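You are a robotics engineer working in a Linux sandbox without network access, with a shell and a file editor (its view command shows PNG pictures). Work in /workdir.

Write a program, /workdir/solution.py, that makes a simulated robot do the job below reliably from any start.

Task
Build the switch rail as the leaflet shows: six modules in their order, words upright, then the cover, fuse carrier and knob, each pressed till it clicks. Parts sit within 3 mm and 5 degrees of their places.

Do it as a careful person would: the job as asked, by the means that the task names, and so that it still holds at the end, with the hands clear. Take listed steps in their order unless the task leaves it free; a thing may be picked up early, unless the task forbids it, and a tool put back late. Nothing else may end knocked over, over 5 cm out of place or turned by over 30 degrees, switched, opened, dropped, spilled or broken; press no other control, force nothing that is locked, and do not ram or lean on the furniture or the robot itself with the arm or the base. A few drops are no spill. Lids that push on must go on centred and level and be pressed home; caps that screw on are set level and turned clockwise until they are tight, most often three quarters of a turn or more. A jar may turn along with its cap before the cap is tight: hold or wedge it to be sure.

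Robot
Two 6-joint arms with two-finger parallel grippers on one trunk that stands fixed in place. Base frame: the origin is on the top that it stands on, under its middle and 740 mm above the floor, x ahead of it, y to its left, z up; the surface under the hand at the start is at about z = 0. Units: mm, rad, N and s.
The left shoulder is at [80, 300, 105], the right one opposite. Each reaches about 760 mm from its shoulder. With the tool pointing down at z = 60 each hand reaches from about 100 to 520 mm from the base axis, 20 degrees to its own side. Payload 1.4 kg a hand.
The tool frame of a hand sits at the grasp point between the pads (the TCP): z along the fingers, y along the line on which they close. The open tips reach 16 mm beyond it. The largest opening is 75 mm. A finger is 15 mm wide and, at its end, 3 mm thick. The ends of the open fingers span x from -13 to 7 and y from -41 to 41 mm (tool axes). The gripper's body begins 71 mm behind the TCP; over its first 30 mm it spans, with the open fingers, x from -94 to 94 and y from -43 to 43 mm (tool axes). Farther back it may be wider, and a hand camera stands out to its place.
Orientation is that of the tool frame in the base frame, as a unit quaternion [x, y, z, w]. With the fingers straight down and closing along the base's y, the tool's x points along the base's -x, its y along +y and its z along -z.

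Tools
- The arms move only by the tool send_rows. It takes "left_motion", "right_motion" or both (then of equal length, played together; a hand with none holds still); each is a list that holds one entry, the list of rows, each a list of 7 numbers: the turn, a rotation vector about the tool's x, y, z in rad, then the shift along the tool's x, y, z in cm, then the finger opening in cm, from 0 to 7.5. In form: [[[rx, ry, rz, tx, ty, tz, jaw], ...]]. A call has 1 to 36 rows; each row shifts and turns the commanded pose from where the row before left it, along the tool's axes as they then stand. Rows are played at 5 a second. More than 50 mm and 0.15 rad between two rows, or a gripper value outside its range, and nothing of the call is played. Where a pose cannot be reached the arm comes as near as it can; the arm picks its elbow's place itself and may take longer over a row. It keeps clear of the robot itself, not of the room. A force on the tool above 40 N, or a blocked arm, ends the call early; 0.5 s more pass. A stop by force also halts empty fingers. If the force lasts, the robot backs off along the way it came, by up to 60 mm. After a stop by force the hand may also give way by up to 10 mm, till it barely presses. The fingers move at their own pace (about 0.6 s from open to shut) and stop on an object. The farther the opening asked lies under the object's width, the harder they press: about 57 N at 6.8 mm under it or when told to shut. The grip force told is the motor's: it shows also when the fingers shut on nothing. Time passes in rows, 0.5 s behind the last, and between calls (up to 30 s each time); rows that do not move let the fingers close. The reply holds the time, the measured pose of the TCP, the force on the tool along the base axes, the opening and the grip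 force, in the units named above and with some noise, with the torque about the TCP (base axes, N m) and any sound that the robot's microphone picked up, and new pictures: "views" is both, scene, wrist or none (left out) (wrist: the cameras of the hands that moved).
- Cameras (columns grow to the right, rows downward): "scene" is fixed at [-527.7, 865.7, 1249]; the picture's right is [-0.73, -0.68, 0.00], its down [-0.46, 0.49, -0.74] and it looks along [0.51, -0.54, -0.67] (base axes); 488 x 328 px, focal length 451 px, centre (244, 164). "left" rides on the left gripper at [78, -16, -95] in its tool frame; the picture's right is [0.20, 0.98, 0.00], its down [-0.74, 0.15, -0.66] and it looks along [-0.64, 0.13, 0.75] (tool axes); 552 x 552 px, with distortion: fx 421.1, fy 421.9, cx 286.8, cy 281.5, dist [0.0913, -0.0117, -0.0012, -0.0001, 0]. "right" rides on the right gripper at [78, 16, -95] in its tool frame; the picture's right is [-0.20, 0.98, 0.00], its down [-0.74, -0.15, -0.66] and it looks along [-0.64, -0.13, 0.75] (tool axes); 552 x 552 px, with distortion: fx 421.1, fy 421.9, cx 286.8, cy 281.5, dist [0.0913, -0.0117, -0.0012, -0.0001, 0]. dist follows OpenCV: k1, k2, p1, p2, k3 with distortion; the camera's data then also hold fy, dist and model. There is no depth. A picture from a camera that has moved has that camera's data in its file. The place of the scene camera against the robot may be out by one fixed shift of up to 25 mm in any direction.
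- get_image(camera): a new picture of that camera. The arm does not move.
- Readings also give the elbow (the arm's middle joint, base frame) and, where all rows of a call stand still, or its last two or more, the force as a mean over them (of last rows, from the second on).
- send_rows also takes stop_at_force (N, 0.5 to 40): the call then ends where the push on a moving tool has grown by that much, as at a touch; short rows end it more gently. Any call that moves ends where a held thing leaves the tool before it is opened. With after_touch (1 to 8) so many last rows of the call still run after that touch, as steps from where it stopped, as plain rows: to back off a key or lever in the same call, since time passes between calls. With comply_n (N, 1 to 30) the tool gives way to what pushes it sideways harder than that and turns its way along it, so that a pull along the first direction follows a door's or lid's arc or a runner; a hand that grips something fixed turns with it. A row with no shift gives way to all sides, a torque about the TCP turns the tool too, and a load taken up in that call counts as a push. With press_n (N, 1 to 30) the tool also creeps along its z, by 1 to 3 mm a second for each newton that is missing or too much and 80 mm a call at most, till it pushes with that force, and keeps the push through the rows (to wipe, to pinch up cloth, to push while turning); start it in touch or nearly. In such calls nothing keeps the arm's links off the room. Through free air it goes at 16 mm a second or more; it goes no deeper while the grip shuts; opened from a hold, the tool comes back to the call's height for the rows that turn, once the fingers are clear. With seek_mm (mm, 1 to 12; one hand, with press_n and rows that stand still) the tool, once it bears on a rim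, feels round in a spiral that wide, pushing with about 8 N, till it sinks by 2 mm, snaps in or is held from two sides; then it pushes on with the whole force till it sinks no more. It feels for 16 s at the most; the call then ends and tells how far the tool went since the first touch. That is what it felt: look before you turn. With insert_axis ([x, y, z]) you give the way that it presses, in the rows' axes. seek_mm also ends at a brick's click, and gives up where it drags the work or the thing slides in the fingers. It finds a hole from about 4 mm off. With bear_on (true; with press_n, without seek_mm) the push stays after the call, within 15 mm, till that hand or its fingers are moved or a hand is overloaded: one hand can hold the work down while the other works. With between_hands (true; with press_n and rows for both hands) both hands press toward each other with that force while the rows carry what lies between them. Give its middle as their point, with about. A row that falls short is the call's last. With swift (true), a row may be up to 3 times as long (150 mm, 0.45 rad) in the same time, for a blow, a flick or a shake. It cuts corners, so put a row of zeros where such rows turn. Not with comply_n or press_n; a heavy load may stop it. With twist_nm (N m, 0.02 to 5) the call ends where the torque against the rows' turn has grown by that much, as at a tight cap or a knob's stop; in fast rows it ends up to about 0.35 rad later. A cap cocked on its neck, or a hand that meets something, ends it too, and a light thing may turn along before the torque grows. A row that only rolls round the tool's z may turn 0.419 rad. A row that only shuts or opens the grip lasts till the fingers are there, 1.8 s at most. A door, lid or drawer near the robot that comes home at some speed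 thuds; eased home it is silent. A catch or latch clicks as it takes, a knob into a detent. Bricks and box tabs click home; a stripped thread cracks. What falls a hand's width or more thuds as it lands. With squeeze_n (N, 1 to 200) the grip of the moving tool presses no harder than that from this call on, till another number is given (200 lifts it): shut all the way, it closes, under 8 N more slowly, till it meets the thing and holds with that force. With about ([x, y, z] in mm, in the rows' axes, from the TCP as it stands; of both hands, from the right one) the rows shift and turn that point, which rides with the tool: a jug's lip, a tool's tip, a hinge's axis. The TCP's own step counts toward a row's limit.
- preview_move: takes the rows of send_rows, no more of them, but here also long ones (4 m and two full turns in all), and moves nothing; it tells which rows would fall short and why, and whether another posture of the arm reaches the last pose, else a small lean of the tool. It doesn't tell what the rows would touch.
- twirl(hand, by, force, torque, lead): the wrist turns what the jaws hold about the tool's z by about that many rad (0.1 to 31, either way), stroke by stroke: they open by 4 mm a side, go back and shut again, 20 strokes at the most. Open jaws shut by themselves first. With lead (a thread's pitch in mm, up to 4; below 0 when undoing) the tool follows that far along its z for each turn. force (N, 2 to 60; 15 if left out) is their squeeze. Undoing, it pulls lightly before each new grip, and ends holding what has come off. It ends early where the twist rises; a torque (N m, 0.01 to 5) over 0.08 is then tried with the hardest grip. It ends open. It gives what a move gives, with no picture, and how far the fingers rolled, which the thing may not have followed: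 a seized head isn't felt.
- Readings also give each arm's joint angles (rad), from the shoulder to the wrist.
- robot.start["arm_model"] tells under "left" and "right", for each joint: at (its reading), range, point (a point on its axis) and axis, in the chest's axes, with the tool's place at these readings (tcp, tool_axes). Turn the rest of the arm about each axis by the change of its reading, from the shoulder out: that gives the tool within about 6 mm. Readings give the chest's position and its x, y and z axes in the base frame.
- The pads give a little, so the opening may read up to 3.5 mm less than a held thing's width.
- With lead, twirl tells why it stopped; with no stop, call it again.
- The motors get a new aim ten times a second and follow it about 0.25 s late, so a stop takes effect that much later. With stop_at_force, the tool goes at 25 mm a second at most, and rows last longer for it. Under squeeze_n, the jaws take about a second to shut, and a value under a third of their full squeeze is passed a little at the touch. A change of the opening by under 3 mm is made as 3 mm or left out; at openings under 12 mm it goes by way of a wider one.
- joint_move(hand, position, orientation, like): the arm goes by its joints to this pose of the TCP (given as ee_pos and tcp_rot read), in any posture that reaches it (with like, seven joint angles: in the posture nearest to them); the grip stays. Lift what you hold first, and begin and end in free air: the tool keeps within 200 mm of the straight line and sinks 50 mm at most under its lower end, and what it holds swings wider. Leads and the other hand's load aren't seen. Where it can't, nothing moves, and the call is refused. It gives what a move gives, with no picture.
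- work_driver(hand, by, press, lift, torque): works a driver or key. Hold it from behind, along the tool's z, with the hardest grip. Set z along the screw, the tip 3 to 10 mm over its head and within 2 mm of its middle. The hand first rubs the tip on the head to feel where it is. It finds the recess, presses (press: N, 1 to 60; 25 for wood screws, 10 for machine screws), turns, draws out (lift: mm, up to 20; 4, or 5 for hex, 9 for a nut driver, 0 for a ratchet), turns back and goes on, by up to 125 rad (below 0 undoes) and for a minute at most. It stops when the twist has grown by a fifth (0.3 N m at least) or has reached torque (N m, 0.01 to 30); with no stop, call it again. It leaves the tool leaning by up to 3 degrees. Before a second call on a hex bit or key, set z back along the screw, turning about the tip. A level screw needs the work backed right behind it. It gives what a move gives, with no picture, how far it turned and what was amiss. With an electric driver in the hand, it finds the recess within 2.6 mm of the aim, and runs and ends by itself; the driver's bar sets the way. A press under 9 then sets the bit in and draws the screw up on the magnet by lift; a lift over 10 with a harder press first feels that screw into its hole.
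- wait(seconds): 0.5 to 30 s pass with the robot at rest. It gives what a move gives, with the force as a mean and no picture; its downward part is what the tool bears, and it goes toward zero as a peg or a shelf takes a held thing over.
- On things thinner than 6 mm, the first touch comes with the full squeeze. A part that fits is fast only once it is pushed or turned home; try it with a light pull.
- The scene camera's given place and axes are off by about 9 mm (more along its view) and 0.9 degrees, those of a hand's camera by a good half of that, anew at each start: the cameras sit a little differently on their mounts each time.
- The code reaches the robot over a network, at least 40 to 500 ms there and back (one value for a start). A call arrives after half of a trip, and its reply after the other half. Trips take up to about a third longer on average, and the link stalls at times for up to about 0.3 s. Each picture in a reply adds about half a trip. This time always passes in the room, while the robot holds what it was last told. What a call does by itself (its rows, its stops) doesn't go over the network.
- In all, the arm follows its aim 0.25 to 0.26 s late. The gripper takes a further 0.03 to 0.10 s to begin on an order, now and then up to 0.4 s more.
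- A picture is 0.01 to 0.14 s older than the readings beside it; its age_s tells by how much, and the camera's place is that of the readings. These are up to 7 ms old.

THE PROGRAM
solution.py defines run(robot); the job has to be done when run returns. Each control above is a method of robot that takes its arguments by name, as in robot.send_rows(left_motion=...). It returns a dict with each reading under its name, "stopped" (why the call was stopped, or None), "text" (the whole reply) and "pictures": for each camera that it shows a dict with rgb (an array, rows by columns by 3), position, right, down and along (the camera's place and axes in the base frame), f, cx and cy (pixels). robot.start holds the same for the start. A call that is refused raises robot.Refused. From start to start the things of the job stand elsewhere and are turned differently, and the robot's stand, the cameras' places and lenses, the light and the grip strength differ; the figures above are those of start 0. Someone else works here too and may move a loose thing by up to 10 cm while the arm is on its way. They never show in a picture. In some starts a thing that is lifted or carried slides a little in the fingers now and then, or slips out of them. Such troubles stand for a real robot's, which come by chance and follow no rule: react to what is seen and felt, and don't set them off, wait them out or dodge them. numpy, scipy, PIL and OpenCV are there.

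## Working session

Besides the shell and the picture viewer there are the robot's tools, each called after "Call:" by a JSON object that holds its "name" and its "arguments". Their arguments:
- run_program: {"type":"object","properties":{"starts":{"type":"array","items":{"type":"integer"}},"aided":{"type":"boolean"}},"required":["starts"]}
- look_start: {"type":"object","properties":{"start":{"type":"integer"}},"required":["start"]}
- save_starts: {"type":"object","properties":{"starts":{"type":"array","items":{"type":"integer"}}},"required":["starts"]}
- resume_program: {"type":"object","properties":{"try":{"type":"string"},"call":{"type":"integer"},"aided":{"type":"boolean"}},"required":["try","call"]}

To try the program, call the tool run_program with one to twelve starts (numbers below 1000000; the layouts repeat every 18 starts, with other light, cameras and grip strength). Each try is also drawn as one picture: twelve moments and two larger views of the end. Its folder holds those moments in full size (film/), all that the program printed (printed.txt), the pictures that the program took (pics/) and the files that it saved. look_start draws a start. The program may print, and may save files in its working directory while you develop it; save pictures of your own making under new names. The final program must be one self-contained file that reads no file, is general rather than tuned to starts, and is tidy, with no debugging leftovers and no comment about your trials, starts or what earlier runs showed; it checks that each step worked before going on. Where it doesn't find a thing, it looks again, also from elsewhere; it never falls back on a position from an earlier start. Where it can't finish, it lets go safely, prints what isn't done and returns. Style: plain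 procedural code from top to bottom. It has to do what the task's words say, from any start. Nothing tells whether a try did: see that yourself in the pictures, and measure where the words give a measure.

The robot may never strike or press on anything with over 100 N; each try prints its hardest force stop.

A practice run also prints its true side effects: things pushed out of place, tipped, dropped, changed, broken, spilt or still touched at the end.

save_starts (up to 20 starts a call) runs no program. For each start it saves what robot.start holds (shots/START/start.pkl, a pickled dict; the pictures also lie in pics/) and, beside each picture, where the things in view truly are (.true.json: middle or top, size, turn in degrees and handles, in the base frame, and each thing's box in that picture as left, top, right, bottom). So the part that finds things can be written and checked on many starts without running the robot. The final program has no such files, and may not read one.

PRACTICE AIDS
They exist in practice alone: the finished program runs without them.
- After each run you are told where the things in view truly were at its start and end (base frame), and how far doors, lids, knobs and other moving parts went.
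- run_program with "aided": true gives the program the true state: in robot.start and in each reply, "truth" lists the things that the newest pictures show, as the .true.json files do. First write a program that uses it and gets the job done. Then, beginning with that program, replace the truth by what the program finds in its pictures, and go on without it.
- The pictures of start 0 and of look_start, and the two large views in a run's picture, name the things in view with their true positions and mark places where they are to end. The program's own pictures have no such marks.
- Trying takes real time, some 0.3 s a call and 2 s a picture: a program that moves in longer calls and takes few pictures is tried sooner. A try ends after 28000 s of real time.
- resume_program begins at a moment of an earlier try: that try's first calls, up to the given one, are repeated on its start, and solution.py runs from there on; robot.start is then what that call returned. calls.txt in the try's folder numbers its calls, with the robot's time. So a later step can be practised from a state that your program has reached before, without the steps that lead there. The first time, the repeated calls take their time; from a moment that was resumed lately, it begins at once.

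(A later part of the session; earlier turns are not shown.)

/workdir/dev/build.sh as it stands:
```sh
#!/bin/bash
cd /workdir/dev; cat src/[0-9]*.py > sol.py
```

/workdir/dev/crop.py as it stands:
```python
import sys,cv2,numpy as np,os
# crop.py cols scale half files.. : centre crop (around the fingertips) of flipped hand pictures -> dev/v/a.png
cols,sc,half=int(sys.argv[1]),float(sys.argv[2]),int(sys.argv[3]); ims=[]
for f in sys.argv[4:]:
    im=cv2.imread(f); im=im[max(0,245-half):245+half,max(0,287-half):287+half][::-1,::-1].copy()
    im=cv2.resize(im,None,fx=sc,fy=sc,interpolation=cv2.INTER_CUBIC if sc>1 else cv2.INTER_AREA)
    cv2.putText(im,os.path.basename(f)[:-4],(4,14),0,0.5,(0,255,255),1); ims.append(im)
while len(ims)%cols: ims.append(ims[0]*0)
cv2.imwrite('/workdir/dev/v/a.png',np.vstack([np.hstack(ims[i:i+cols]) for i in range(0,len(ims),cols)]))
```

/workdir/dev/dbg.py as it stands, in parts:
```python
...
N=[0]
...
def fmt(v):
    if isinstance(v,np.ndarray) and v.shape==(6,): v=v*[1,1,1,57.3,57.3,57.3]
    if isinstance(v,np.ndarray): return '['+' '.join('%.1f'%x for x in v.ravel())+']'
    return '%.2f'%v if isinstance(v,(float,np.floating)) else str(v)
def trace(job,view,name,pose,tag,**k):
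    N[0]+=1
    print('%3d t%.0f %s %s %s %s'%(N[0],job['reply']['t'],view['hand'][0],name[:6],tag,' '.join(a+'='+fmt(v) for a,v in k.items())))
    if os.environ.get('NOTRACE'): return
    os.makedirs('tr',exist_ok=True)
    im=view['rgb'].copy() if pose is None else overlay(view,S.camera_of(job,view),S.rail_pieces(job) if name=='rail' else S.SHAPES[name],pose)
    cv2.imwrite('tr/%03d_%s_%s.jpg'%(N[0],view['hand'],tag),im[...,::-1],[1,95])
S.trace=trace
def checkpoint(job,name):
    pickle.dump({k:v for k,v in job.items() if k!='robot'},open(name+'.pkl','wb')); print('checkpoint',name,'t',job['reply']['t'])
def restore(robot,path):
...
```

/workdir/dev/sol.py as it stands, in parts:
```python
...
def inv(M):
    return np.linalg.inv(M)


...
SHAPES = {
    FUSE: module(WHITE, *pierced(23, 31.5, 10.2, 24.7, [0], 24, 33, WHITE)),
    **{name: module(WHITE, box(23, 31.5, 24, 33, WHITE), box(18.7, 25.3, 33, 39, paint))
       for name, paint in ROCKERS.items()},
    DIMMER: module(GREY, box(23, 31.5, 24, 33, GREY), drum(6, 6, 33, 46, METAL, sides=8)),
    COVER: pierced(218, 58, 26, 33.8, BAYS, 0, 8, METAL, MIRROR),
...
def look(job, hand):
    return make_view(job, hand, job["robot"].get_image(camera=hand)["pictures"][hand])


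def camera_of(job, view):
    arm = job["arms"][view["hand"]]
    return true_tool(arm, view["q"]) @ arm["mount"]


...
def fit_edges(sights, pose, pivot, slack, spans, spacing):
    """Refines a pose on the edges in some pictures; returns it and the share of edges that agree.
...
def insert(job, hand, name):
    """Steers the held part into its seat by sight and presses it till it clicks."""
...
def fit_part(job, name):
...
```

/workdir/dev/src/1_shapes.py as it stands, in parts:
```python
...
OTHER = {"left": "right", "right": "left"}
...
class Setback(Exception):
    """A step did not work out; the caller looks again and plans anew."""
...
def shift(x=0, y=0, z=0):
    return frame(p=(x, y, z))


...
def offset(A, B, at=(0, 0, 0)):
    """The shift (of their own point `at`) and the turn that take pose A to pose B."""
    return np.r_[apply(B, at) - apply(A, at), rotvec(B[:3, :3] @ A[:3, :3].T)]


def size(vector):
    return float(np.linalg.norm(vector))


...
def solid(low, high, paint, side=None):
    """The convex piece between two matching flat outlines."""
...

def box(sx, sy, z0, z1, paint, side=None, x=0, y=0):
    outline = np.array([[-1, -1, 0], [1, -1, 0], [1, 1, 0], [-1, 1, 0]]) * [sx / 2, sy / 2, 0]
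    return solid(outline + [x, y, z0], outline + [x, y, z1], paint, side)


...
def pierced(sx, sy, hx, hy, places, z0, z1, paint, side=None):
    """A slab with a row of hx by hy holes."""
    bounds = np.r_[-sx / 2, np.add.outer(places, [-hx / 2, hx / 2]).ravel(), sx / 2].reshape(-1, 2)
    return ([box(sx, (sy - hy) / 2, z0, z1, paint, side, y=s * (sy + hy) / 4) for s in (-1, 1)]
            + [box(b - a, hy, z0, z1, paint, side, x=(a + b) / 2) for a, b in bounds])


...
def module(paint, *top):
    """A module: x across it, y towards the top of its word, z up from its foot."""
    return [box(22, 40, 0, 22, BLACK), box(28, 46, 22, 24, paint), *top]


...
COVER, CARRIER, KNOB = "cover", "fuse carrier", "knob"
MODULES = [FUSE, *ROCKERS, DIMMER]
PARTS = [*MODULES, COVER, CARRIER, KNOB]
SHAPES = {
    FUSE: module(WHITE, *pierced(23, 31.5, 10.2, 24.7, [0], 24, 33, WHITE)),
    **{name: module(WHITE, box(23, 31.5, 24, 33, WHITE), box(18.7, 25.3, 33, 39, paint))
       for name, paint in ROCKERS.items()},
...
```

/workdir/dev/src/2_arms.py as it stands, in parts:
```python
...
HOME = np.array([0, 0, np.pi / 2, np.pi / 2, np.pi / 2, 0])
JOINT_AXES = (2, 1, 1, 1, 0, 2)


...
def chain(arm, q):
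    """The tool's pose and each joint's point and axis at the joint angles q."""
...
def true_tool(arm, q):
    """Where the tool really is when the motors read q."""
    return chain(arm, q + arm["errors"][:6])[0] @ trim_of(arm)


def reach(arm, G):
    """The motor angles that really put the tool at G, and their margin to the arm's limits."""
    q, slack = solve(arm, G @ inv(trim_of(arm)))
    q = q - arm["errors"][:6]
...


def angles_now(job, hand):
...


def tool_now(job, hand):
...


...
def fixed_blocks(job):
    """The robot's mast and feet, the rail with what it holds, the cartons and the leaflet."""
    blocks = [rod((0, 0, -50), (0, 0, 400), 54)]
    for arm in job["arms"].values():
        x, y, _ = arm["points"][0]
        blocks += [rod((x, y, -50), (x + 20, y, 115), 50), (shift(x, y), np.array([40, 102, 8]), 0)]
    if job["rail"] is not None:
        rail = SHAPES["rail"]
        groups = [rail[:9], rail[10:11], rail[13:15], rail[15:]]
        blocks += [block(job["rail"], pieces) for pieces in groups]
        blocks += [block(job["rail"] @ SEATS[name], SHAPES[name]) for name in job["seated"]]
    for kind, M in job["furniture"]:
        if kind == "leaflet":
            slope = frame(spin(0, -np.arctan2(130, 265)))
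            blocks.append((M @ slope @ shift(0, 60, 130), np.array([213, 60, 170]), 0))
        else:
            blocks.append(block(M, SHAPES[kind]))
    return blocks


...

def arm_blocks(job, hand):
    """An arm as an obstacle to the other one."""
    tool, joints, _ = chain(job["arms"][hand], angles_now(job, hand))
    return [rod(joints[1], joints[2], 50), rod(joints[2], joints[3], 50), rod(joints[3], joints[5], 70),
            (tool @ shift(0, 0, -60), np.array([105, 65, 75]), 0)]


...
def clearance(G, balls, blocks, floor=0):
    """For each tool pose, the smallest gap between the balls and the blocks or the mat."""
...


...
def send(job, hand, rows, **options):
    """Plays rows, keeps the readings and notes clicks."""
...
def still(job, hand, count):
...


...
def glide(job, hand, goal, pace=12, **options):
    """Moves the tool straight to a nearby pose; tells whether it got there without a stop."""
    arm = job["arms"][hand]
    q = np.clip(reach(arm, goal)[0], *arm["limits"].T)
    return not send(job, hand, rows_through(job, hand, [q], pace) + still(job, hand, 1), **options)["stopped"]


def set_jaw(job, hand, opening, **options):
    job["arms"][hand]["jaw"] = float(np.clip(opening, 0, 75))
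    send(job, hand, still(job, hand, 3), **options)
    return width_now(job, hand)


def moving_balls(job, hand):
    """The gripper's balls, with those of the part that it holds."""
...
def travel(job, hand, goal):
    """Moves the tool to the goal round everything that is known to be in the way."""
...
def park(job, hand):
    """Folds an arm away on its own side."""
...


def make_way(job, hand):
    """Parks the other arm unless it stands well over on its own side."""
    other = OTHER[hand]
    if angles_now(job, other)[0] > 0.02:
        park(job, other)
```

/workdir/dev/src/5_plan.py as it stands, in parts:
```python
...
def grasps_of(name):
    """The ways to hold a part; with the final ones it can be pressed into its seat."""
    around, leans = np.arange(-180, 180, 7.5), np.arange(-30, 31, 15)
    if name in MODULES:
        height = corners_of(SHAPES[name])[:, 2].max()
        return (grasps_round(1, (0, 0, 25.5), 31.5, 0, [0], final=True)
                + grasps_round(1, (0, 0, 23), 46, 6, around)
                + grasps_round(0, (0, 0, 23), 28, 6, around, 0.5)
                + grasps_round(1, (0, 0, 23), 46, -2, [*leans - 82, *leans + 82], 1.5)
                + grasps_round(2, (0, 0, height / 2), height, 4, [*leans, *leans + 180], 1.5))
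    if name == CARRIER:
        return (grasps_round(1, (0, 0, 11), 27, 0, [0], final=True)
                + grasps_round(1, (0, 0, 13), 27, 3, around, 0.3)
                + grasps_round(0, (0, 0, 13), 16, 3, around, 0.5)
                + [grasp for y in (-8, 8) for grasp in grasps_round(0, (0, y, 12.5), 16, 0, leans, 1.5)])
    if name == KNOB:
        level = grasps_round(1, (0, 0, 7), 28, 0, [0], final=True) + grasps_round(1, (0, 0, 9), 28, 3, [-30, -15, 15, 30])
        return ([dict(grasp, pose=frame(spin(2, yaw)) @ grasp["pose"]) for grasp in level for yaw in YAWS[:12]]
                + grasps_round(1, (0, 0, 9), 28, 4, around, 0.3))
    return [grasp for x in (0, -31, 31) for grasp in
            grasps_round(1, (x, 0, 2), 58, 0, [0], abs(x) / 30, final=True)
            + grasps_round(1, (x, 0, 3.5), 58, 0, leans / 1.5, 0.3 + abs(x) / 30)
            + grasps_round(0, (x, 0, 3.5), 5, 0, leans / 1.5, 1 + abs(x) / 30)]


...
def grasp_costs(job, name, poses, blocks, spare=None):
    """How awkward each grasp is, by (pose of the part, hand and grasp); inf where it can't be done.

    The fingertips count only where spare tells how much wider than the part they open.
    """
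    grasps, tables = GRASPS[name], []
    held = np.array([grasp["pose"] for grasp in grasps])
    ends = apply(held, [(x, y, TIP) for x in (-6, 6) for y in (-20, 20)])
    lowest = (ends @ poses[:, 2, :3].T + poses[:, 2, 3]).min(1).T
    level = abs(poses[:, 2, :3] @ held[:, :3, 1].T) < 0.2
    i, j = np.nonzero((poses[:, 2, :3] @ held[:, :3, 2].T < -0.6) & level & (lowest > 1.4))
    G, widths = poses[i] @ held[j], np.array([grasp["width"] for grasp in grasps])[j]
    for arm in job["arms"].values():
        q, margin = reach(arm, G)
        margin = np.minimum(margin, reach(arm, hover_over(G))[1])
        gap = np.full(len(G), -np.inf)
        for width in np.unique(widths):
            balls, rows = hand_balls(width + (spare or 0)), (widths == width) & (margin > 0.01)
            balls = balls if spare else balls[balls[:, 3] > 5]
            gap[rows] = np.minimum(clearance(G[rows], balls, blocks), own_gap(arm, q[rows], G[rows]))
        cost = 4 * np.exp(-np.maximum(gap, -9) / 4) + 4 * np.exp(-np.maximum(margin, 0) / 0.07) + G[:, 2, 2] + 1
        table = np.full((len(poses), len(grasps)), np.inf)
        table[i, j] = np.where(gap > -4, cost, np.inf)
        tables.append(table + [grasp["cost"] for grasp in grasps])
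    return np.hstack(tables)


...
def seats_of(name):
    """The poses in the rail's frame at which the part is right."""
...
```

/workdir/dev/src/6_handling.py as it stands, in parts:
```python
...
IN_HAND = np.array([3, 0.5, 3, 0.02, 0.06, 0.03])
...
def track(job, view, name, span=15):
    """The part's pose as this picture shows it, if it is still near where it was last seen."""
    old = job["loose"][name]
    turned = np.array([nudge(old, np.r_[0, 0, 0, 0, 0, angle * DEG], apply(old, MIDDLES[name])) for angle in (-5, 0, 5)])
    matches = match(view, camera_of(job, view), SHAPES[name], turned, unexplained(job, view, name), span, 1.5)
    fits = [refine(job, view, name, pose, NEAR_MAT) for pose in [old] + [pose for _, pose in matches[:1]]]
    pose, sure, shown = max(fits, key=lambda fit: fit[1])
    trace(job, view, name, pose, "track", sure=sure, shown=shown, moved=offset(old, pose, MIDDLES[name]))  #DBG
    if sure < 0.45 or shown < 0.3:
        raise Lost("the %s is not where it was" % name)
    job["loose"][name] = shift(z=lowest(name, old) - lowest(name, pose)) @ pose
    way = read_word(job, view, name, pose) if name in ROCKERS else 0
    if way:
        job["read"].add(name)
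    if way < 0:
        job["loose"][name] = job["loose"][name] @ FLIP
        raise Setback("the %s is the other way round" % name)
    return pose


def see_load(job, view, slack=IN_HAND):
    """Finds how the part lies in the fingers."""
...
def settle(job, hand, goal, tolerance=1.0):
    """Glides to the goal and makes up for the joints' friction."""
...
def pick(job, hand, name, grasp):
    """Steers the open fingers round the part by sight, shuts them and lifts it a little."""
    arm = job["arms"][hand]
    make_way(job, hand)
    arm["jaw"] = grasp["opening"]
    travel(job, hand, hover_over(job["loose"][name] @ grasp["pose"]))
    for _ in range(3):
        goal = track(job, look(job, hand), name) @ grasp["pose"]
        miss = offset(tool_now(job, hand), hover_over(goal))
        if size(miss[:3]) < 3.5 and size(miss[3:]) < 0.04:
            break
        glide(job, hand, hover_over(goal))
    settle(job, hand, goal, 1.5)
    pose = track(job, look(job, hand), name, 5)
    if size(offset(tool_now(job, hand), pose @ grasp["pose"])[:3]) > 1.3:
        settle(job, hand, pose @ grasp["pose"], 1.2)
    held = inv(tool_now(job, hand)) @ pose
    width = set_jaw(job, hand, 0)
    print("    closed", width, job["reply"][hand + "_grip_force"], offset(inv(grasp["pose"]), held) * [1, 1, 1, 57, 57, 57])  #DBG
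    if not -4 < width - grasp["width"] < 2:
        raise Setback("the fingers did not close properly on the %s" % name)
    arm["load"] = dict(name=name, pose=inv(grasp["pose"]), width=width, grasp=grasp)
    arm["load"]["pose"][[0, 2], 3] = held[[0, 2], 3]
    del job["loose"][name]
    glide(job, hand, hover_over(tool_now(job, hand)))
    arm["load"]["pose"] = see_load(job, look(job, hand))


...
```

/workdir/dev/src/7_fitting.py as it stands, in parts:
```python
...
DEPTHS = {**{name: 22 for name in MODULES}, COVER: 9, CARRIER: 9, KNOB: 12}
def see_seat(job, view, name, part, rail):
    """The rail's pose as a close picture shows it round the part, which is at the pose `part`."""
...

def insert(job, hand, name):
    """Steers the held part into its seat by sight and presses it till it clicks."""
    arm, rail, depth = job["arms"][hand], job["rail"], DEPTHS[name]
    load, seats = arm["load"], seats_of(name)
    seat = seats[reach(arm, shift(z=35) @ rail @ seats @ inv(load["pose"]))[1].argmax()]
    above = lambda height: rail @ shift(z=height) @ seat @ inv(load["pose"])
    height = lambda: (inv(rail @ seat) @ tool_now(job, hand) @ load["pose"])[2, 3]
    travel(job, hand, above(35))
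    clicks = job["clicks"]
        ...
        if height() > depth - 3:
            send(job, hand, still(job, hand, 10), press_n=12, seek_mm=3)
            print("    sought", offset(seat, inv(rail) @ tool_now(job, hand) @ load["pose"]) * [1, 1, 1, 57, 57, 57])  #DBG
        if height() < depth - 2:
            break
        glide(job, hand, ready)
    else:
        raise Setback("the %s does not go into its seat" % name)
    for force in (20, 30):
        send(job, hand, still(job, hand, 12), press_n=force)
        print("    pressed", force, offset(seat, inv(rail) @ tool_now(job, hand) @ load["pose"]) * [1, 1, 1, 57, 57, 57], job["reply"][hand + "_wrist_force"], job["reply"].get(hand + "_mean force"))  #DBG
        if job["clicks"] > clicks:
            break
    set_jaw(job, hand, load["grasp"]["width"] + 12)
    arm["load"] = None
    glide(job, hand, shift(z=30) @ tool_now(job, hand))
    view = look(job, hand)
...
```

Call:
{"name": "resume_program", "arguments": {"try": "014_start7", "call": 69}}

```text
start 7: the program ran to its end; ended at 199 s after 27 calls; force stops 0; side effects: rail fused is still touched; picture: runs/015_start7/film.png
truly, at the start (base frame, mm): white fuse module middle [390.0, -131.0, 17.0], turned 137.0 degrees; red oven module middle [145.0, -224.0, 14.0], turned 35.0 degrees; blue fridge module middle [235.0, 140.0, 14.0], turned -35.0 degrees; green washer module middle [140.0, -139.0, 14.0], turned 161.0 degrees; yellow hood module middle [401.0, 331.0, 14.0], turned -131.0 degrees; grey dimmer module middle [365.0, 52.0, 14.0], turned -39.0 degrees; switch rail cover middle [370.0, -268.0, 4.0], turned 173.0 degrees; black fuse carrier middle [350.0, -378.0, 10.0], turned -21.0 degrees; dimmer knob middle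 [436.0, 67.0, 9.0], turned -21.0 degrees; rail housing carton middle [515.0, 460.0, 30.0], turned -92.0 degrees; rail module carton middle [515.0, -540.0, 30.0], turned -88.0 degrees; switch rail leaflet middle [624.0, -40.0, 133.0], turned -90.0 degrees
truly, at the end (base frame, mm): white fuse module middle [299.0, 35.0, 58.0], turned -89.0 degrees; red oven module middle [145.0, -224.0, 14.0], turned 35.0 degrees; blue fridge module middle [235.0, 140.0, 14.0], turned -35.0 degrees; green washer module middle [140.0, -139.0, 14.0], turned 161.0 degrees; yellow hood module middle [401.0, 331.0, 14.0], turned -131.0 degrees; grey dimmer module middle [365.0, 52.0, 14.0], turned -39.0 degrees; switch rail cover middle [370.0, -268.0, 4.0], turned 173.0 degrees; black fuse carrier middle [350.0, -378.0, 10.0], turned -21.0 degrees; dimmer knob middle [436.0, 67.0, 9.0], turned -21.0 degrees; rail housing carton middle [515.0, 460.0, 30.0], turned -92.0 degrees; switch rail leaflet middle [624.0, -40.0, 133.0], turned -90.0 degrees
flange top in tool [ 0.86 -0.17 16.39]
[-0.0 0.1 -0.0 0.1 -0.7 -0.0] 0.80
0 [2.1 0.3 23.3 0.1 0.3 0.0] [-0.08, 0.2, -0.08] [0.0 0.1 -0.1 0.1 -0.9 -0.1] 0.74
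1 [1.9 0.5 22.6 0.1 0.3 0.0] [-0.34, -0.62, 0.01] [0.0 0.2 -0.1 0.1 -1.0 -0.1] 0.76
2 [2.3 0.0 21.1 0.0 0.2 0.0] [0.92, 1.68, 2.58] [0.1 0.2 -0.2 0.2 -1.1 -0.1] 0.72
3 [2.3 0.1 20.8 0.0 0.2 0.0] [0.84, 2.07, 4.58] [0.1 0.2 -0.2 0.2 -1.2 -0.1] 0.70
4 [2.3 0.1 20.6 -0.0 0.3 0.0] [0.71, 2.69, 6.86] [0.1 0.2 -0.3 0.3 -1.2 -0.1] 0.72
5 [2.4 0.3 20.4 0.1 0.3 0.0] [0.58, 2.89, 8.38] [0.2 0.2 -0.3 0.3 -1.2 -0.1] 0.75
6 [2.4 0.1 20.1 0.3 0.1 0.1] [0.21, 2.85, 10.11] [0.2 0.2 -0.4 0.3 -1.3 -0.1] 0.71
7 [2.5 0.3 19.9 0.5 0.2 0.1] [-0.13, 2.63, 10.29] [0.2 0.2 -0.4 0.4 -1.3 -0.1] 0.72
8 [2.4 0.3 19.6 0.5 0.2 0.1] [-2.13, 0.27, 8.65] [0.2 0.2 -0.5 0.4 -1.3 -0.0] 0.71
9 [2.6 0.1 19.4 0.4 0.3 0.1] [-0.25, 3.22, 13.4] [0.2 0.2 -0.5 0.4 -1.4 -0.1] 0.73
10 [2.6 0.1 19.2 0.5 0.4 0.1] [-0.3, 3.03, 15.27] [0.2 0.2 -0.5 0.5 -1.4 -0.0] 0.71
11 [2.7 0.4 18.8 0.6 0.6 0.1] [0.69, 3.94, 17.36] [0.3 0.2 -0.5 0.5 -1.5 -0.0] 0.73
```

```bash
cd /workdir
cat > solution.py <<'EOF'
import sys; sys.path.insert(0,'/workdir/dev')
from dbg import *
def run(robot):
    job=restore(robot,'014_start7/a'); h='right'; n=S.FUSE; arm=job['arms'][h]; load=arm['load']; rail=job['seen']; seat=job['seat']
    above = lambda z,x=0,y=0: rail @ S.shift(x,y,z) @ seat @ S.inv(load["pose"])
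    rel=lambda: S.offset(seat,S.inv(rail)@S.tool_now(job,h)@load['pose'])
    p=load['pose']
    def pitch():
        nonlocal p
        v=S.look(job,h); p,e=S.fit_edges([(v,arm['mount'],S.SHAPES[n][1:],v['free'],())],p,np.array([0,0,28.]),np.r_[.3,.3,.3,.003,.3,.003],(12,8,5,3,2),1)
        return fmt(S.offset(load['pose'],p,[0,0,28]))+' %.2f'%e
    for x,y in ((1.2,0),(-2.5,0),(-.7,2),(-.7,-1.5),(1,1.5),(-2,-1.2),(1,-1)):
        S.glide(job,h,above(25,x,y)); S.glide(job,h,above(18,x,y),pace=1.5,stop_at_force=6); a=rel(); t=job['reply']['t']
        r=S.send(job,h,S.still(job,h,5),press_n=8,seek_mm=3); print((x,y),fmt(a),'->',fmt(rel()),'%.1fs'%(r['t']-t),r.get('the right tool went since the first touch'))
        S.glide(job,h,above(25,*rel()[:2])); print('      ',pitch())
EOF
```

```text
(no output)
```

Call:
{"name": "resume_program", "arguments": {"try": "014_start7", "call": 69}}

```text
start 7: the program ran to its end; ended at 289 s after 35 calls; force stops 0; side effects: rail fused is still touched; picture: runs/016_start7/film.png
truly, at the start (base frame, mm): white fuse module middle [390.0, -131.0, 17.0], turned 137.0 degrees; red oven module middle [145.0, -224.0, 14.0], turned 35.0 degrees; blue fridge module middle [235.0, 140.0, 14.0], turned -35.0 degrees; green washer module middle [140.0, -139.0, 14.0], turned 161.0 degrees; yellow hood module middle [401.0, 331.0, 14.0], turned -131.0 degrees; grey dimmer module middle [365.0, 52.0, 14.0], turned -39.0 degrees; switch rail cover middle [370.0, -268.0, 4.0], turned 173.0 degrees; black fuse carrier middle [350.0, -378.0, 10.0], turned -21.0 degrees; dimmer knob middle [436.0, 67.0, 9.0], turned -21.0 degrees; rail housing carton middle [515.0, 460.0, 30.0], turned -92.0 degrees; rail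 module carton middle [515.0, -540.0, 30.0], turned -88.0 degrees; switch rail leaflet middle [624.0, -40.0, 133.0], turned -90.0 degrees
truly, at the end (base frame, mm): white fuse module middle [301.0, 32.0, 58.0], turned -89.0 degrees; red oven module middle [145.0, -224.0, 14.0], turned 35.0 degrees; blue fridge module middle [235.0, 140.0, 14.0], turned -35.0 degrees; green washer module middle [140.0, -139.0, 14.0], turned 161.0 degrees; yellow hood module middle [401.0, 331.0, 14.0], turned -131.0 degrees; grey dimmer module middle [365.0, 52.0, 14.0], turned -39.0 degrees; switch rail cover middle [370.0, -268.0, 4.0], turned 173.0 degrees; black fuse carrier middle [350.0, -378.0, 10.0], turned -21.0 degrees; dimmer knob middle [436.0, 67.0, 9.0], turned -21.0 degrees; rail housing carton middle [515.0, 460.0, 30.0], turned -92.0 degrees; switch rail leaflet middle [624.0, -40.0, 133.0], turned -90.0 degrees
    t174 None stopped in row 5 (right hand): it sank and bears again, or is held from two sides; the commanded pose is now t [0.5, -0.2, 1.3]
(1.2, 0) [0.1 -0.1 20.4 -0.2 0.4 0.0] -> [-0.8 1.1 7.2 0.1 0.7 -0.7] 3.6s [0.0, -0.1, -6.0]
       [0.1 0.2 -0.0 0.0 0.2 -0.0] 0.74
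    t184 None stopped in row 5 (right hand): it sank and bears again, or is held from two sides; the commanded pose is now t [-1.0, -0.2, 1.7]
(-2.5, 0) [-2.1 -0.2 16.4 0.0 -0.2 0.1] -> [-1.3 1.4 7.9 1.0 1.0 -0.7] 4.5s [-0.5, -0.9, -6.9]
       [0.7 0.2 -0.1 0.1 1.1 -0.0] 0.75
    t190 None stopped in row 5 (right hand): the force on the tool changed by as much as was asked; the commanded pose now l [0.3, -1.0, -0.2]
(-0.7, 2) [0.7 1.3 21.3 0.0 -0.2 0.1] -> [1.6 3.2 19.8 -0.5 0.6 -0.2] 17.5s [0.6, -0.2, 0.3]
       [0.8 0.3 -0.2 0.1 2.0 -0.1] 0.69
    t212 None stopped in row 4 (right hand): the force on the tool changed by as much as was asked; the commanded pose now l [0.7, 0.7, -0.2]
(-0.7, -1.5) [1.5 2.3 22.5 0.9 -0.7 0.3] -> [2.4 3.4 20.8 1.2 -2.0 -1.0] 17.5s [0.0, 0.7, 0.0]
       [0.8 0.2 -0.3 0.2 1.9 -0.1] 0.67
    t235 None stopped in row 4 (right hand): the force on the tool changed by as much as was asked; the commanded pose now l [0.6, 0.2, 0.4]
(1, 1.5) [2.7 2.2 22.6 0.2 0.0 0.6] -> [4.0 4.8 21.2 0.4 -0.2 -0.2] 17.6s [0.6, -0.1, -0.1]
       [0.9 0.2 -0.4 0.3 2.0 -0.2] 0.69
    t258 None stopped in row 5 (right hand): the force on the tool changed by as much as was asked; the commanded pose now l [-1.8, -1.0, 0.0]
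    t264 None stopped in row 5 (right hand): it sank and bears again, or is held from two sides; the commanded pose is now t [0.8, 0.1, 0.8]
(-2, -1.2) [-2.5 -0.0 20.5 0.1 0.3 0.3] -> [-3.3 1.5 14.9 -0.4 0.6 -0.7] 6.1s [0.8, 1.4, -5.3]
       [0.9 0.2 -0.4 0.3 2.0 -0.2] 0.84
    t269 None stopped in row 5 (right hand): the force on the tool changed by as much as was asked; the commanded pose now l [-0.1, 0.4, 0.3]
(1, -1) [1.6 -0.3 20.8 0.5 -0.1 0.3] -> [3.7 2.6 19.3 0.5 0.5 -0.5] 17.5s [0.6, -0.2, 0.0]
       [0.9 0.2 -0.5 0.3 2.0 -0.2] 0.68
```

```bash
cd /workdir/dev
python3 - <<'EOF'
p='src/1_shapes.py'; s=open(p).read()
s=s.replace("box(22, 40, 0, 22, BLACK), box(28, 46, 22, 24, paint)","box(21.8, 39.7, 0, 22, BLACK), box(27.8, 45.7, 22, 24, paint)").replace("pierced(23, 31.5, 10.2","pierced(22.8, 31.3, 10.2").replace("box(23, 31.5, 24","box(22.8, 31.3, 24")
open(p,'w').write(s)

p='src/2_arms.py'; s=open(p).read()
s=s.replace('''def arm_blocks(job, hand):
    """An arm as an obstacle to the other one."""
    tool, joints, _ = chain(job["arms"][hand], angles_now(job, hand))''','''def arm_blocks(job, hand, q=None):
    """An arm as an obstacle to the other one, as it stands or at the motor angles q."""
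    tool, joints, _ = chain(job["arms"][hand], angles_now(job, hand) if q is None else q)''')
s=s.replace("JOINT_AXES = (2, 1, 1, 1, 0, 2)\n","PARKED = np.array([-0.8, -0.2, 1.85, 1.25, np.pi / 2, 0])\nJOINT_AXES = (2, 1, 1, 1, 0, 2)\n")
s=s.replace('''    arm = job["arms"][hand]
    q = np.array([-0.25, -0.2, 1.85, 1.25, np.pi / 2, 0])
    if np.abs(angles_now(job, hand) - q).max() > 0.1:
        travel(job, hand, true_tool(arm, q))


def make_way(job, hand):
    """Parks the other arm unless it stands well over on its own side."""
    other = OTHER[hand]
    if angles_now(job, other)[0] > 0.02:
        park(job, other)
''','''    if np.abs(angles_now(job, hand) - PARKED).max() > 0.1:
        travel(job, hand, true_tool(job["arms"][hand], PARKED))
''')
open(p,'w').write(s)

p='src/4_survey.py'; s=open(p).read()
s=s.replace("make_way(job, hand)","park(job, OTHER[hand])")
open(p,'w').write(s)

p='src/5_plan.py'; s=open(p).read()
s=s.replace("""    for arm in job["arms"].values():
        q, margin = reach(arm, G)
""","""    for hand, arm in job["arms"].items():
        around = blocks + arm_blocks(job, OTHER[hand], PARKED)
        q, margin = reach(arm, G)
""").replace("clearance(G[rows], balls, blocks)","clearance(G[rows], balls, around)")
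s=s.replace("(0, 0, 25.5), 31.5, 0, [0], final=True)","(0, 0, 25), 31.5, 0, [0], final=True)")
open(p,'w').write(s)

p='src/6_handling.py'; s=open(p).read()
s=s.replace("make_way(job, hand)","park(job, OTHER[hand])")
s=s.replace("""    if size(offset(tool_now(job, hand), pose @ grasp["pose"])[:3]) > 1.3:
        settle(job, hand, pose @ grasp["pose"], 1.2)
    held =""","""    if size(offset(tool_now(job, hand), pose @ grasp["pose"])[:3]) > 1.3:
        settle(job, hand, pose @ grasp["pose"], 1.2)
    if grasp["final"] and name in MODULES:
        arm["jaw"] = grasp["width"] + 7
        send(job, hand, still(job, hand, 5), press_n=3)
    held =""")
open(p,'w').write(s)

p='src/7_fitting.py'; s=open(p).read()
a=s.index("def insert("); b=s.index("    for force in (20, 30):")
s=s[:a]+'''def feel_in(job, hand, name, seat):
    """Lowers the part lightly, aiming anew after each miss, until it sinks into the seat (a pose as seen)."""
    held, depth = job["arms"][hand]["load"]["pose"], DEPTHS[name]
    places = np.dstack(np.meshgrid(*[np.arange(-3, 3.1, 0.25)] * 2))
    belief = np.exp(-np.linalg.norm(places, axis=2) / 0.6)
    where = lambda: (inv(seat) @ tool_now(job, hand) @ held)[:3, 3]
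    for _ in range(8):
        aim = places.reshape(-1, 2)[cv2.GaussianBlur(belief, (0, 0), 2).argmax()]
        for height in (4.5, 3, 1.5):
            glide(job, hand, seat @ shift(*aim, depth + height) @ inv(held))
        send(job, hand, still(job, hand, 6), press_n=5)
        print("    probe", aim, where(), job["reply"].get(hand + "_mean force"))  #DBG
        if where()[2] < depth - 3:
            return True
        belief *= 1 - 0.85 * np.exp(-np.square(places - where()[:2]).sum(2) / 0.8)
    glide(job, hand, seat @ shift(z=depth + 4) @ inv(held))
    return False


def insert(job, hand, name):
    """Steers the held part into its seat by sight and presses it till it clicks."""
    arm, rail, depth = job["arms"][hand], job["rail"], DEPTHS[name]
    load, seats = arm["load"], seats_of(name)
    seat = seats[reach(arm, shift(z=35) @ rail @ seats @ inv(load["pose"]))[1].argmax()]
    above = lambda height: rail @ shift(z=height) @ seat @ inv(load["pose"])
    travel(job, hand, above(35))
    clicks = job["clicks"]
    for _ in range(3):
        for height in (18 if name == COVER else depth + 5, None):
            view = look(job, hand)
            see_load(job, view, IN_HAND / 5)
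            rail = see_seat(job, view, name, tool_now(job, hand) @ load["pose"], rail)
            if height:
                glide(job, hand, above(height))
        if feel_in(job, hand, name, rail @ seat):
            break
    else:
        raise Setback("the %s does not go into its seat" % name)
'''+s[b:]
open(p,'w').write(s)
EOF
./build.sh; cd ..; cp runs/013_start7/solution.py solution.py
```

```text
(no output)
```

Call:
{"name": "resume_program", "arguments": {"try": "007_start7", "call": 50}}

```text
start 7: the program crashed; ended at 209 s after 36 calls; force stops 0; side effects: none; picture: runs/017_start7/film.png
truly, at the start (base frame, mm): white fuse module middle [390.0, -131.0, 17.0], turned 137.0 degrees; red oven module middle [145.0, -224.0, 14.0], turned 35.0 degrees; blue fridge module middle [235.0, 140.0, 14.0], turned -35.0 degrees; green washer module middle [140.0, -139.0, 14.0], turned 161.0 degrees; yellow hood module middle [401.0, 331.0, 14.0], turned -131.0 degrees; grey dimmer module middle [365.0, 52.0, 14.0], turned -39.0 degrees; switch rail cover middle [370.0, -268.0, 4.0], turned 173.0 degrees; black fuse carrier middle [350.0, -378.0, 10.0], turned -21.0 degrees; dimmer knob middle [436.0, 67.0, 9.0], turned -21.0 degrees; rail housing carton middle [515.0, 460.0, 30.0], turned -92.0 degrees; rail module carton middle [515.0, -540.0, 30.0], turned -88.0 degrees; switch rail leaflet middle [624.0, -40.0, 133.0], turned -90.0 degrees
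truly, at the end (base frame, mm): white fuse module middle [300.0, 38.0, 37.0], turned -90.0 degrees; red oven module middle [145.0, -224.0, 14.0], turned 35.0 degrees; blue fridge module middle [235.0, 140.0, 14.0], turned -35.0 degrees; green washer module middle [140.0, -139.0, 14.0], turned 161.0 degrees; yellow hood module middle [401.0, 331.0, 14.0], turned -131.0 degrees; grey dimmer module middle [365.0, 52.0, 14.0], turned -39.0 degrees; switch rail cover middle [370.0, -268.0, 4.0], turned 173.0 degrees; black fuse carrier middle [350.0, -378.0, 10.0], turned -21.0 degrees; dimmer knob middle [436.0, 67.0, 9.0], turned -21.0 degrees; rail module carton middle [515.0, -540.0, 30.0], turned -88.0 degrees
PLAN white fuse module right 31.5 45.5 tilt 1 [ 392.43 -122.82] -> seat c0.1
  1 t140 r white  track sure=0.86 shown=1.00 moved=[-1.2 -5.8 -1.2 -1.5 -0.9 -0.6]
  2 t143 r white  track sure=0.86 shown=1.00 moved=[0.4 -0.4 -1.2 -0.5 -0.2 -0.3]
  3 t147 r white  track sure=0.77 shown=0.98 moved=[-0.1 -0.7 -3.1 -0.4 -0.1 -0.4]
    closed 31.2 59.1 [-0.29 -0.3  -2.04  0.35 -0.09  0.15]
  4 t154 r white  load edges=0.81 paints=0.84 moved=[-0.2 -0.3 1.0 0.7 -0.1 0.1] w=31.20
  5 t164 r white  load edges=0.59 paints=0.92 moved=[0.1 0.0 -0.2 0.1 -0.2 -0.0] w=31.20
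  6 t164 r rail rail ag=0.97 moved=[-1.0 -1.5 -0.8 0.1 0.2 -0.0] part=[-1.9 1.2 36.3 0.3 -0.2 -0.2]
  7 t166 r white  load edges=0.57 paints=0.93 moved=[0.5 0.1 -0.3 0.0 1.1 0.0] w=31.20
  8 t166 r rail rail ag=0.97 moved=[-0.1 -1.8 -0.8 0.3 0.3 -0.1] part=[0.3 -1.1 25.6 -0.1 -0.3 0.3]
    probe [0. 0.] [-2.13  0.26 14.43] [1.15, 2.33, 1.9]
    t176 snap  [-0.1, 1.7, 16.5]
    pressed 20 [-1.6   0.03 -2.13  0.67  0.69 -0.32] [-0.1, 1.7, 16.5] [0.49, 1.59, 13.82]
  9 t180 r rail rail ag=0.89 moved=[-0.7 -1.4 -1.3 0.2 0.3 -0.0] part=[0.4 0.6 0.5 -0.0 0.1 -0.1]
 10 t180 r white  seat edges=0.91 off=[0.3 0.1 1.8 0.1 0.2 -0.0]
checkpoint white0 t 180.1
PLAN red oven module left 46 60 tilt 30 [ 160.82 -212.92] -> (array([165.  , -11.33]), np.float64(0.0)) c2.8
 11 t199 l red ov track sure=0.69 shown=1.00 moved=[3.4 -1.9 4.7 -0.6 0.4 0.2]
 12 t201 l red ov track sure=0.67 shown=1.00 moved=[-0.3 -0.6 3.5 -0.2 0.2 0.1]
 13 t209 l red ov track sure=0.38 shown=1.00 moved=[-3.0 -1.2 3.7 0.4 -0.8 1.4]
SETBACK the red oven module is not where it was
Traceback (most recent call last):
  File "solution.py", line 8, in run
    S.fit_part(job,n); checkpoint(job,n.split()[0]+str(S.PARTS.index(n)))
    ~~~~~~~~~~^^^^^^^
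  File "/workdir/dev/sol.py", line 1388, in fit_part
    pick(job, hand, name, grasp)
    ~~~~^^^^^^^^^^^^^^^^^^^^^^^^
  File "/workdir/dev/sol.py", line 1278, in pick
    pose = track(job, look(job, hand), name, 5)
  File "/workdir/dev/sol.py", line 1231, in track
    raise Lost("the %s is not where it was" % name)
sol.Lost: the red oven module is not where it was
```

```bash
cd /workdir; cut -c1-170 runs/017_start7/printed.txt | head -70
```

```text
PLAN white fuse module right 31.5 45.5 tilt 1 [ 392.43 -122.82] -> seat c0.1
  1 t140 r white  track sure=0.86 shown=1.00 moved=[-1.2 -5.8 -1.2 -1.5 -0.9 -0.6]
  2 t143 r white  track sure=0.86 shown=1.00 moved=[0.4 -0.4 -1.2 -0.5 -0.2 -0.3]
  3 t147 r white  track sure=0.77 shown=0.98 moved=[-0.1 -0.7 -3.1 -0.4 -0.1 -0.4]
    closed 31.2 59.1 [-0.29 -0.3  -2.04  0.35 -0.09  0.15]
  4 t154 r white  load edges=0.81 paints=0.84 moved=[-0.2 -0.3 1.0 0.7 -0.1 0.1] w=31.20
  5 t164 r white  load edges=0.59 paints=0.92 moved=[0.1 0.0 -0.2 0.1 -0.2 -0.0] w=31.20
  6 t164 r rail rail ag=0.97 moved=[-1.0 -1.5 -0.8 0.1 0.2 -0.0] part=[-1.9 1.2 36.3 0.3 -0.2 -0.2]
  7 t166 r white  load edges=0.57 paints=0.93 moved=[0.5 0.1 -0.3 0.0 1.1 0.0] w=31.20
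  8 t166 r rail rail ag=0.97 moved=[-0.1 -1.8 -0.8 0.3 0.3 -0.1] part=[0.3 -1.1 25.6 -0.1 -0.3 0.3]
    probe [0. 0.] [-2.13  0.26 14.43] [1.15, 2.33, 1.9]
    t176 snap  [-0.1, 1.7, 16.5]
    pressed 20 [-1.6   0.03 -2.13  0.67  0.69 -0.32] [-0.1, 1.7, 16.5] [0.49, 1.59, 13.82]
  9 t180 r rail rail ag=0.89 moved=[-0.7 -1.4 -1.3 0.2 0.3 -0.0] part=[0.4 0.6 0.5 -0.0 0.1 -0.1]
 10 t180 r white  seat edges=0.91 off=[0.3 0.1 1.8 0.1 0.2 -0.0]
checkpoint white0 t 180.1
PLAN red oven module left 46 60 tilt 30 [ 160.82 -212.92] -> (array([165.  , -11.33]), np.float64(0.0)) c2.8
 11 t199 l red ov track sure=0.69 shown=1.00 moved=[3.4 -1.9 4.7 -0.6 0.4 0.2]
 12 t201 l red ov track sure=0.67 shown=1.00 moved=[-0.3 -0.6 3.5 -0.2 0.2 0.1]
 13 t209 l red ov track sure=0.38 shown=1.00 moved=[-3.0 -1.2 3.7 0.4 -0.8 1.4]
SETBACK the red oven module is not where it was
Traceback (most recent call last):
  File "solution.py", line 8, in run
    S.fit_part(job,n); checkpoint(job,n.split()[0]+str(S.PARTS.index(n)))
    ~~~~~~~~~~^^^^^^^
  File "/workdir/dev/sol.py", line 1388, in fit_part
    pick(job, hand, name, grasp)
    ~~~~^^^^^^^^^^^^^^^^^^^^^^^^
  File "/workdir/dev/sol.py", line 1278, in pick
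    pose = track(job, look(job, hand), name, 5)
  File "/workdir/dev/sol.py", line 1231, in track
    raise Lost("the %s is not where it was" % name)
sol.Lost: the red oven module is not where it was
```

```bash
cd /workdir; python3 dev/crop.py 2 2.2 140 runs/017_start7/tr/01[23]*
```

```text
(no output)
```

View /workdir/dev/v/a.png

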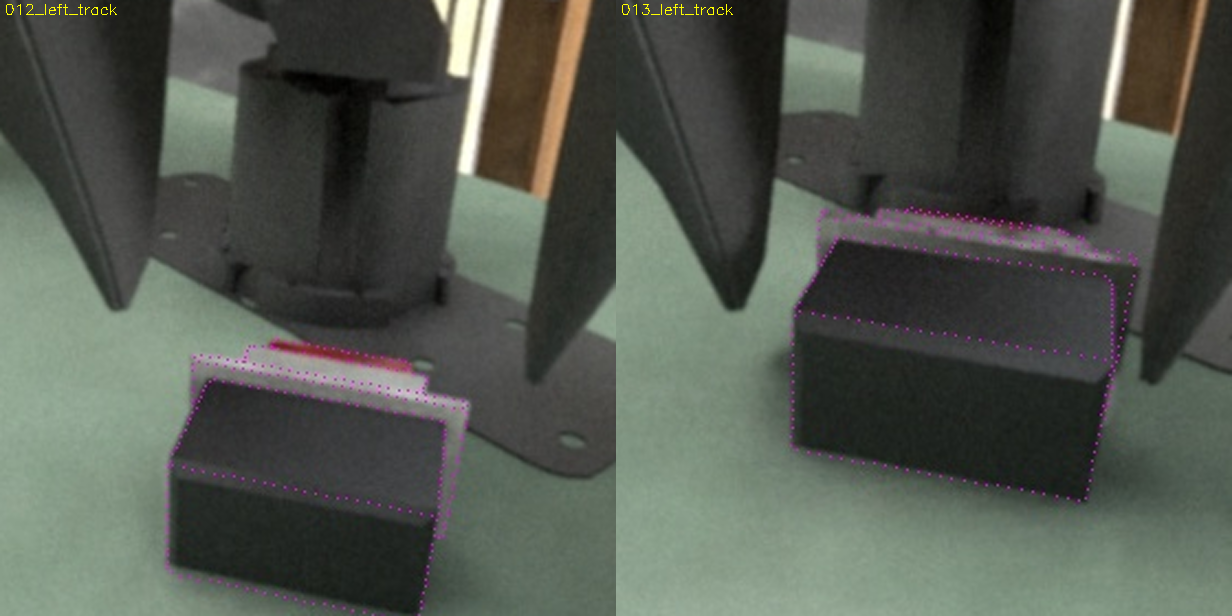

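```bash
cd /workdir/dev; python3 - <<'EOF'
p='src/1_shapes.py'; s=open(p).read()
s=s.replace("""def box(sx, sy, z0, z1, paint, side=None, x=0, y=0):
    outline = np.array([[-1, -1, 0], [1, -1, 0], [1, 1, 0], [-1, 1, 0]]) * [sx / 2, sy / 2, 0]
    return solid(outline + [x, y, z0], outline + [x, y, z1], paint, side)""","""def box(sx, sy, z0, z1, paint, side=None, x=0, y=0, taper=0):
    signs = np.array([[-1, -1, 0], [1, -1, 0], [1, 1, 0], [-1, 1, 0]])
    outline = signs * [sx / 2, sy / 2, 0]
    return solid(outline - taper * signs + [x, y, z0], outline + [x, y, z1], paint, side)""")
s=s.replace("box(21.8, 39.7, 0, 22, BLACK), box(27.8, 45.7, 22, 24, paint)","box(22, 40, 0, 2.5, BLACK, taper=1.2), box(22, 40, 2.5, 22, BLACK), box(28, 46, 22, 24, paint)").replace("pierced(22.8, 31.3, 10.2","pierced(23, 31.5, 10.2").replace("box(22.8, 31.3, 24","box(23, 31.5, 24")
open(p,'w').write(s)
p='src/6_handling.py'; s=open(p).read()
s=s.replace("if sure < 0.45 or shown < 0.3:","if sure < 0.3 or shown < 0.3:")
open(p,'w').write(s)
p='dbg.py'; s=open(p).read()
s=s.replace("    cv2.imwrite('tr/%03d_%s_%s.jpg'","""    if os.environ.get('KEEP') and pose is not None: pickle.dump(dict(view={k:view[k] for k in ('hand','K','rgb','free','opening','q','inside')},camera=S.camera_of(job,view),name=name,pose=pose,seated=list(job['seated'])),open('tr/%03d.pkl'%N[0],'wb'))
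    cv2.imwrite('tr/%03d_%s_%s.jpg'""")
open(p,'w').write(s)
EOF
./build.sh; cd ..; grep -E " 1(79|80)\.[0-9] s" runs/017_start7/calls.txt; cat > solution.py <<'EOF'
import sys,os; sys.path.insert(0,'/workdir/dev'); os.environ['KEEP']='1'
from dbg import *
def run(robot):
    job=restore(robot,'017_start7/white0')
    for n in S.PARTS[len(job['seated']):]:
        S.fit_part(job,n); checkpoint(job,'c'+str(S.PARTS.index(n)))
EOF
```

```text
74 180.1 s send_rows
75 180.6 s get_image
```

Call:
{"name": "resume_program", "arguments": {"try": "017_start7", "call": 74}}

```text
start 7: the program crashed; ended at 583 s after 210 calls; force stops 0; side effects: rail washer is still touched; picture: runs/018_start7/film.png
truly, at the start (base frame, mm): white fuse module middle [390.0, -131.0, 17.0], turned 137.0 degrees; red oven module middle [145.0, -224.0, 14.0], turned 35.0 degrees; blue fridge module middle [235.0, 140.0, 14.0], turned -35.0 degrees; green washer module middle [140.0, -139.0, 14.0], turned 161.0 degrees; yellow hood module middle [401.0, 331.0, 14.0], turned -131.0 degrees; grey dimmer module middle [365.0, 52.0, 14.0], turned -39.0 degrees; switch rail cover middle [370.0, -268.0, 4.0], turned 173.0 degrees; black fuse carrier middle [350.0, -378.0, 10.0], turned -21.0 degrees; dimmer knob middle [436.0, 67.0, 9.0], turned -21.0 degrees; rail housing carton middle [515.0, 460.0, 30.0], turned -92.0 degrees; rail module carton middle [515.0, -540.0, 30.0], turned -88.0 degrees; switch rail leaflet middle [624.0, -40.0, 133.0], turned -90.0 degrees
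truly, at the end (base frame, mm): white fuse module middle [300.0, 38.0, 37.0], turned -90.0 degrees; red oven module middle [301.0, 7.0, 50.0], turned -90.0 degrees; blue fridge module middle [300.0, -24.0, 40.0], turned -90.0 degrees; green washer module middle [128.0, -105.0, 41.0], turned 45.0 degrees; yellow hood module middle [401.0, 331.0, 14.0], turned -131.0 degrees; grey dimmer module middle [365.0, 52.0, 14.0], turned -39.0 degrees; switch rail cover middle [370.0, -268.0, 4.0], turned 173.0 degrees; black fuse carrier middle [350.0, -378.0, 10.0], turned -21.0 degrees; dimmer knob middle [436.0, 67.0, 9.0], turned -21.0 degrees; rail housing carton middle [515.0, 460.0, 30.0], turned -92.0 degrees
PLAN green washer module right 46 60 tilt 0 [ 123.81 -132.29] -> (array([153.66, -76.34]), np.float64(0.0)) c0.0
 43 t540 r green  track sure=0.85 shown=1.00 moved=[-2.1 0.2 -0.1 0.0 -1.6 -1.1]
    word green washer module 12.76 3.52 slant 0.57
 44 t544 r green  track sure=0.84 shown=1.00 moved=[0.3 -0.1 0.2 0.1 0.0 -0.1]
    word green washer module 13.60 2.90 slant 0.62
    closed 45.0 59.1 [-0.55  0.3  -1.02  0.04 -0.32  0.12]
 45 t550 r green  load edges=0.91 paints=0.93 moved=[-0.1 -0.1 2.1 -0.0 -0.7 -0.7] w=45.00
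 46 t555 r green  load edges=0.89 paints=0.79 moved=[-0.1 -0.0 0.1 0.0 0.5 -0.1] w=45.00
    t559 None stopped in row 3 (right hand): the force on the tool changed by as much as was asked; the commanded pose now l [-1.4, -1.7, 0.2]
    put [-0.73 -0.97 -1.01 -0.23  0.23 -0.08] [-1.4, -1.7, 0.2]
 47 t562 r green  track sure=0.80 shown=1.00 moved=[-0.1 0.1 -0.7 -1.1 1.0 -0.3]
    word green washer module 9.61 2.48 slant 0.55
PLAN green washer module right 46 60 tilt 43 [152.88 -77.37] -> (array([140., -90.]), np.float64(1.0)) c0.9
 48 t572 r green  track sure=0.60 shown=1.00 moved=[-0.7 -0.3 2.3 -0.0 0.1 0.2]
    word green washer module 9.50 1.21 slant 0.97
 49 t575 r green  track sure=0.45 shown=1.00 moved=[1.2 0.8 1.1 0.6 0.0 0.1]
    word green washer module 10.52 0.83 slant 0.99
    closed 45.0 58.8 [-1.12 -0.11 -0.21  0.37  0.03  0.11]
 50 t582 r green  load edges=0.72 paints=0.45 moved=[-1.2 -0.1 1.0 -0.2 -0.2 -0.7] w=45.00
SETBACK no clear way for the right hand
Traceback (most recent call last):
  File "solution.py", line 6, in run
    S.fit_part(job,n); checkpoint(job,'c'+str(S.PARTS.index(n)))
    ~~~~~~~~~~^^^^^^^
  File "/workdir/dev/sol.py", line 1393, in fit_part
    put_down(job, hand, target)
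    ~~~~~~~~^^^^^^^^^^^^^^^^^^^
  File "/workdir/dev/sol.py", line 1301, in put_down
    travel(job, hand, hover_over(target @ inv(load["pose"])))
    ~~~~~~^^^^^^^^^^^^^^^^^^^^^^^^^^^^^^^^^^^^^^^^^^^^^^^^^^^
  File "/workdir/dev/sol.py", line 498, in travel
    rows = rows_through(job, hand, route(job, hand, goal), 40)
                                   ~~~~~^^^^^^^^^^^^^^^^^
  File "/workdir/dev/sol.py", line 492, in route
    raise Setback("no clear way for the %s hand" % hand)
sol.Setback: no clear way for the right hand
```

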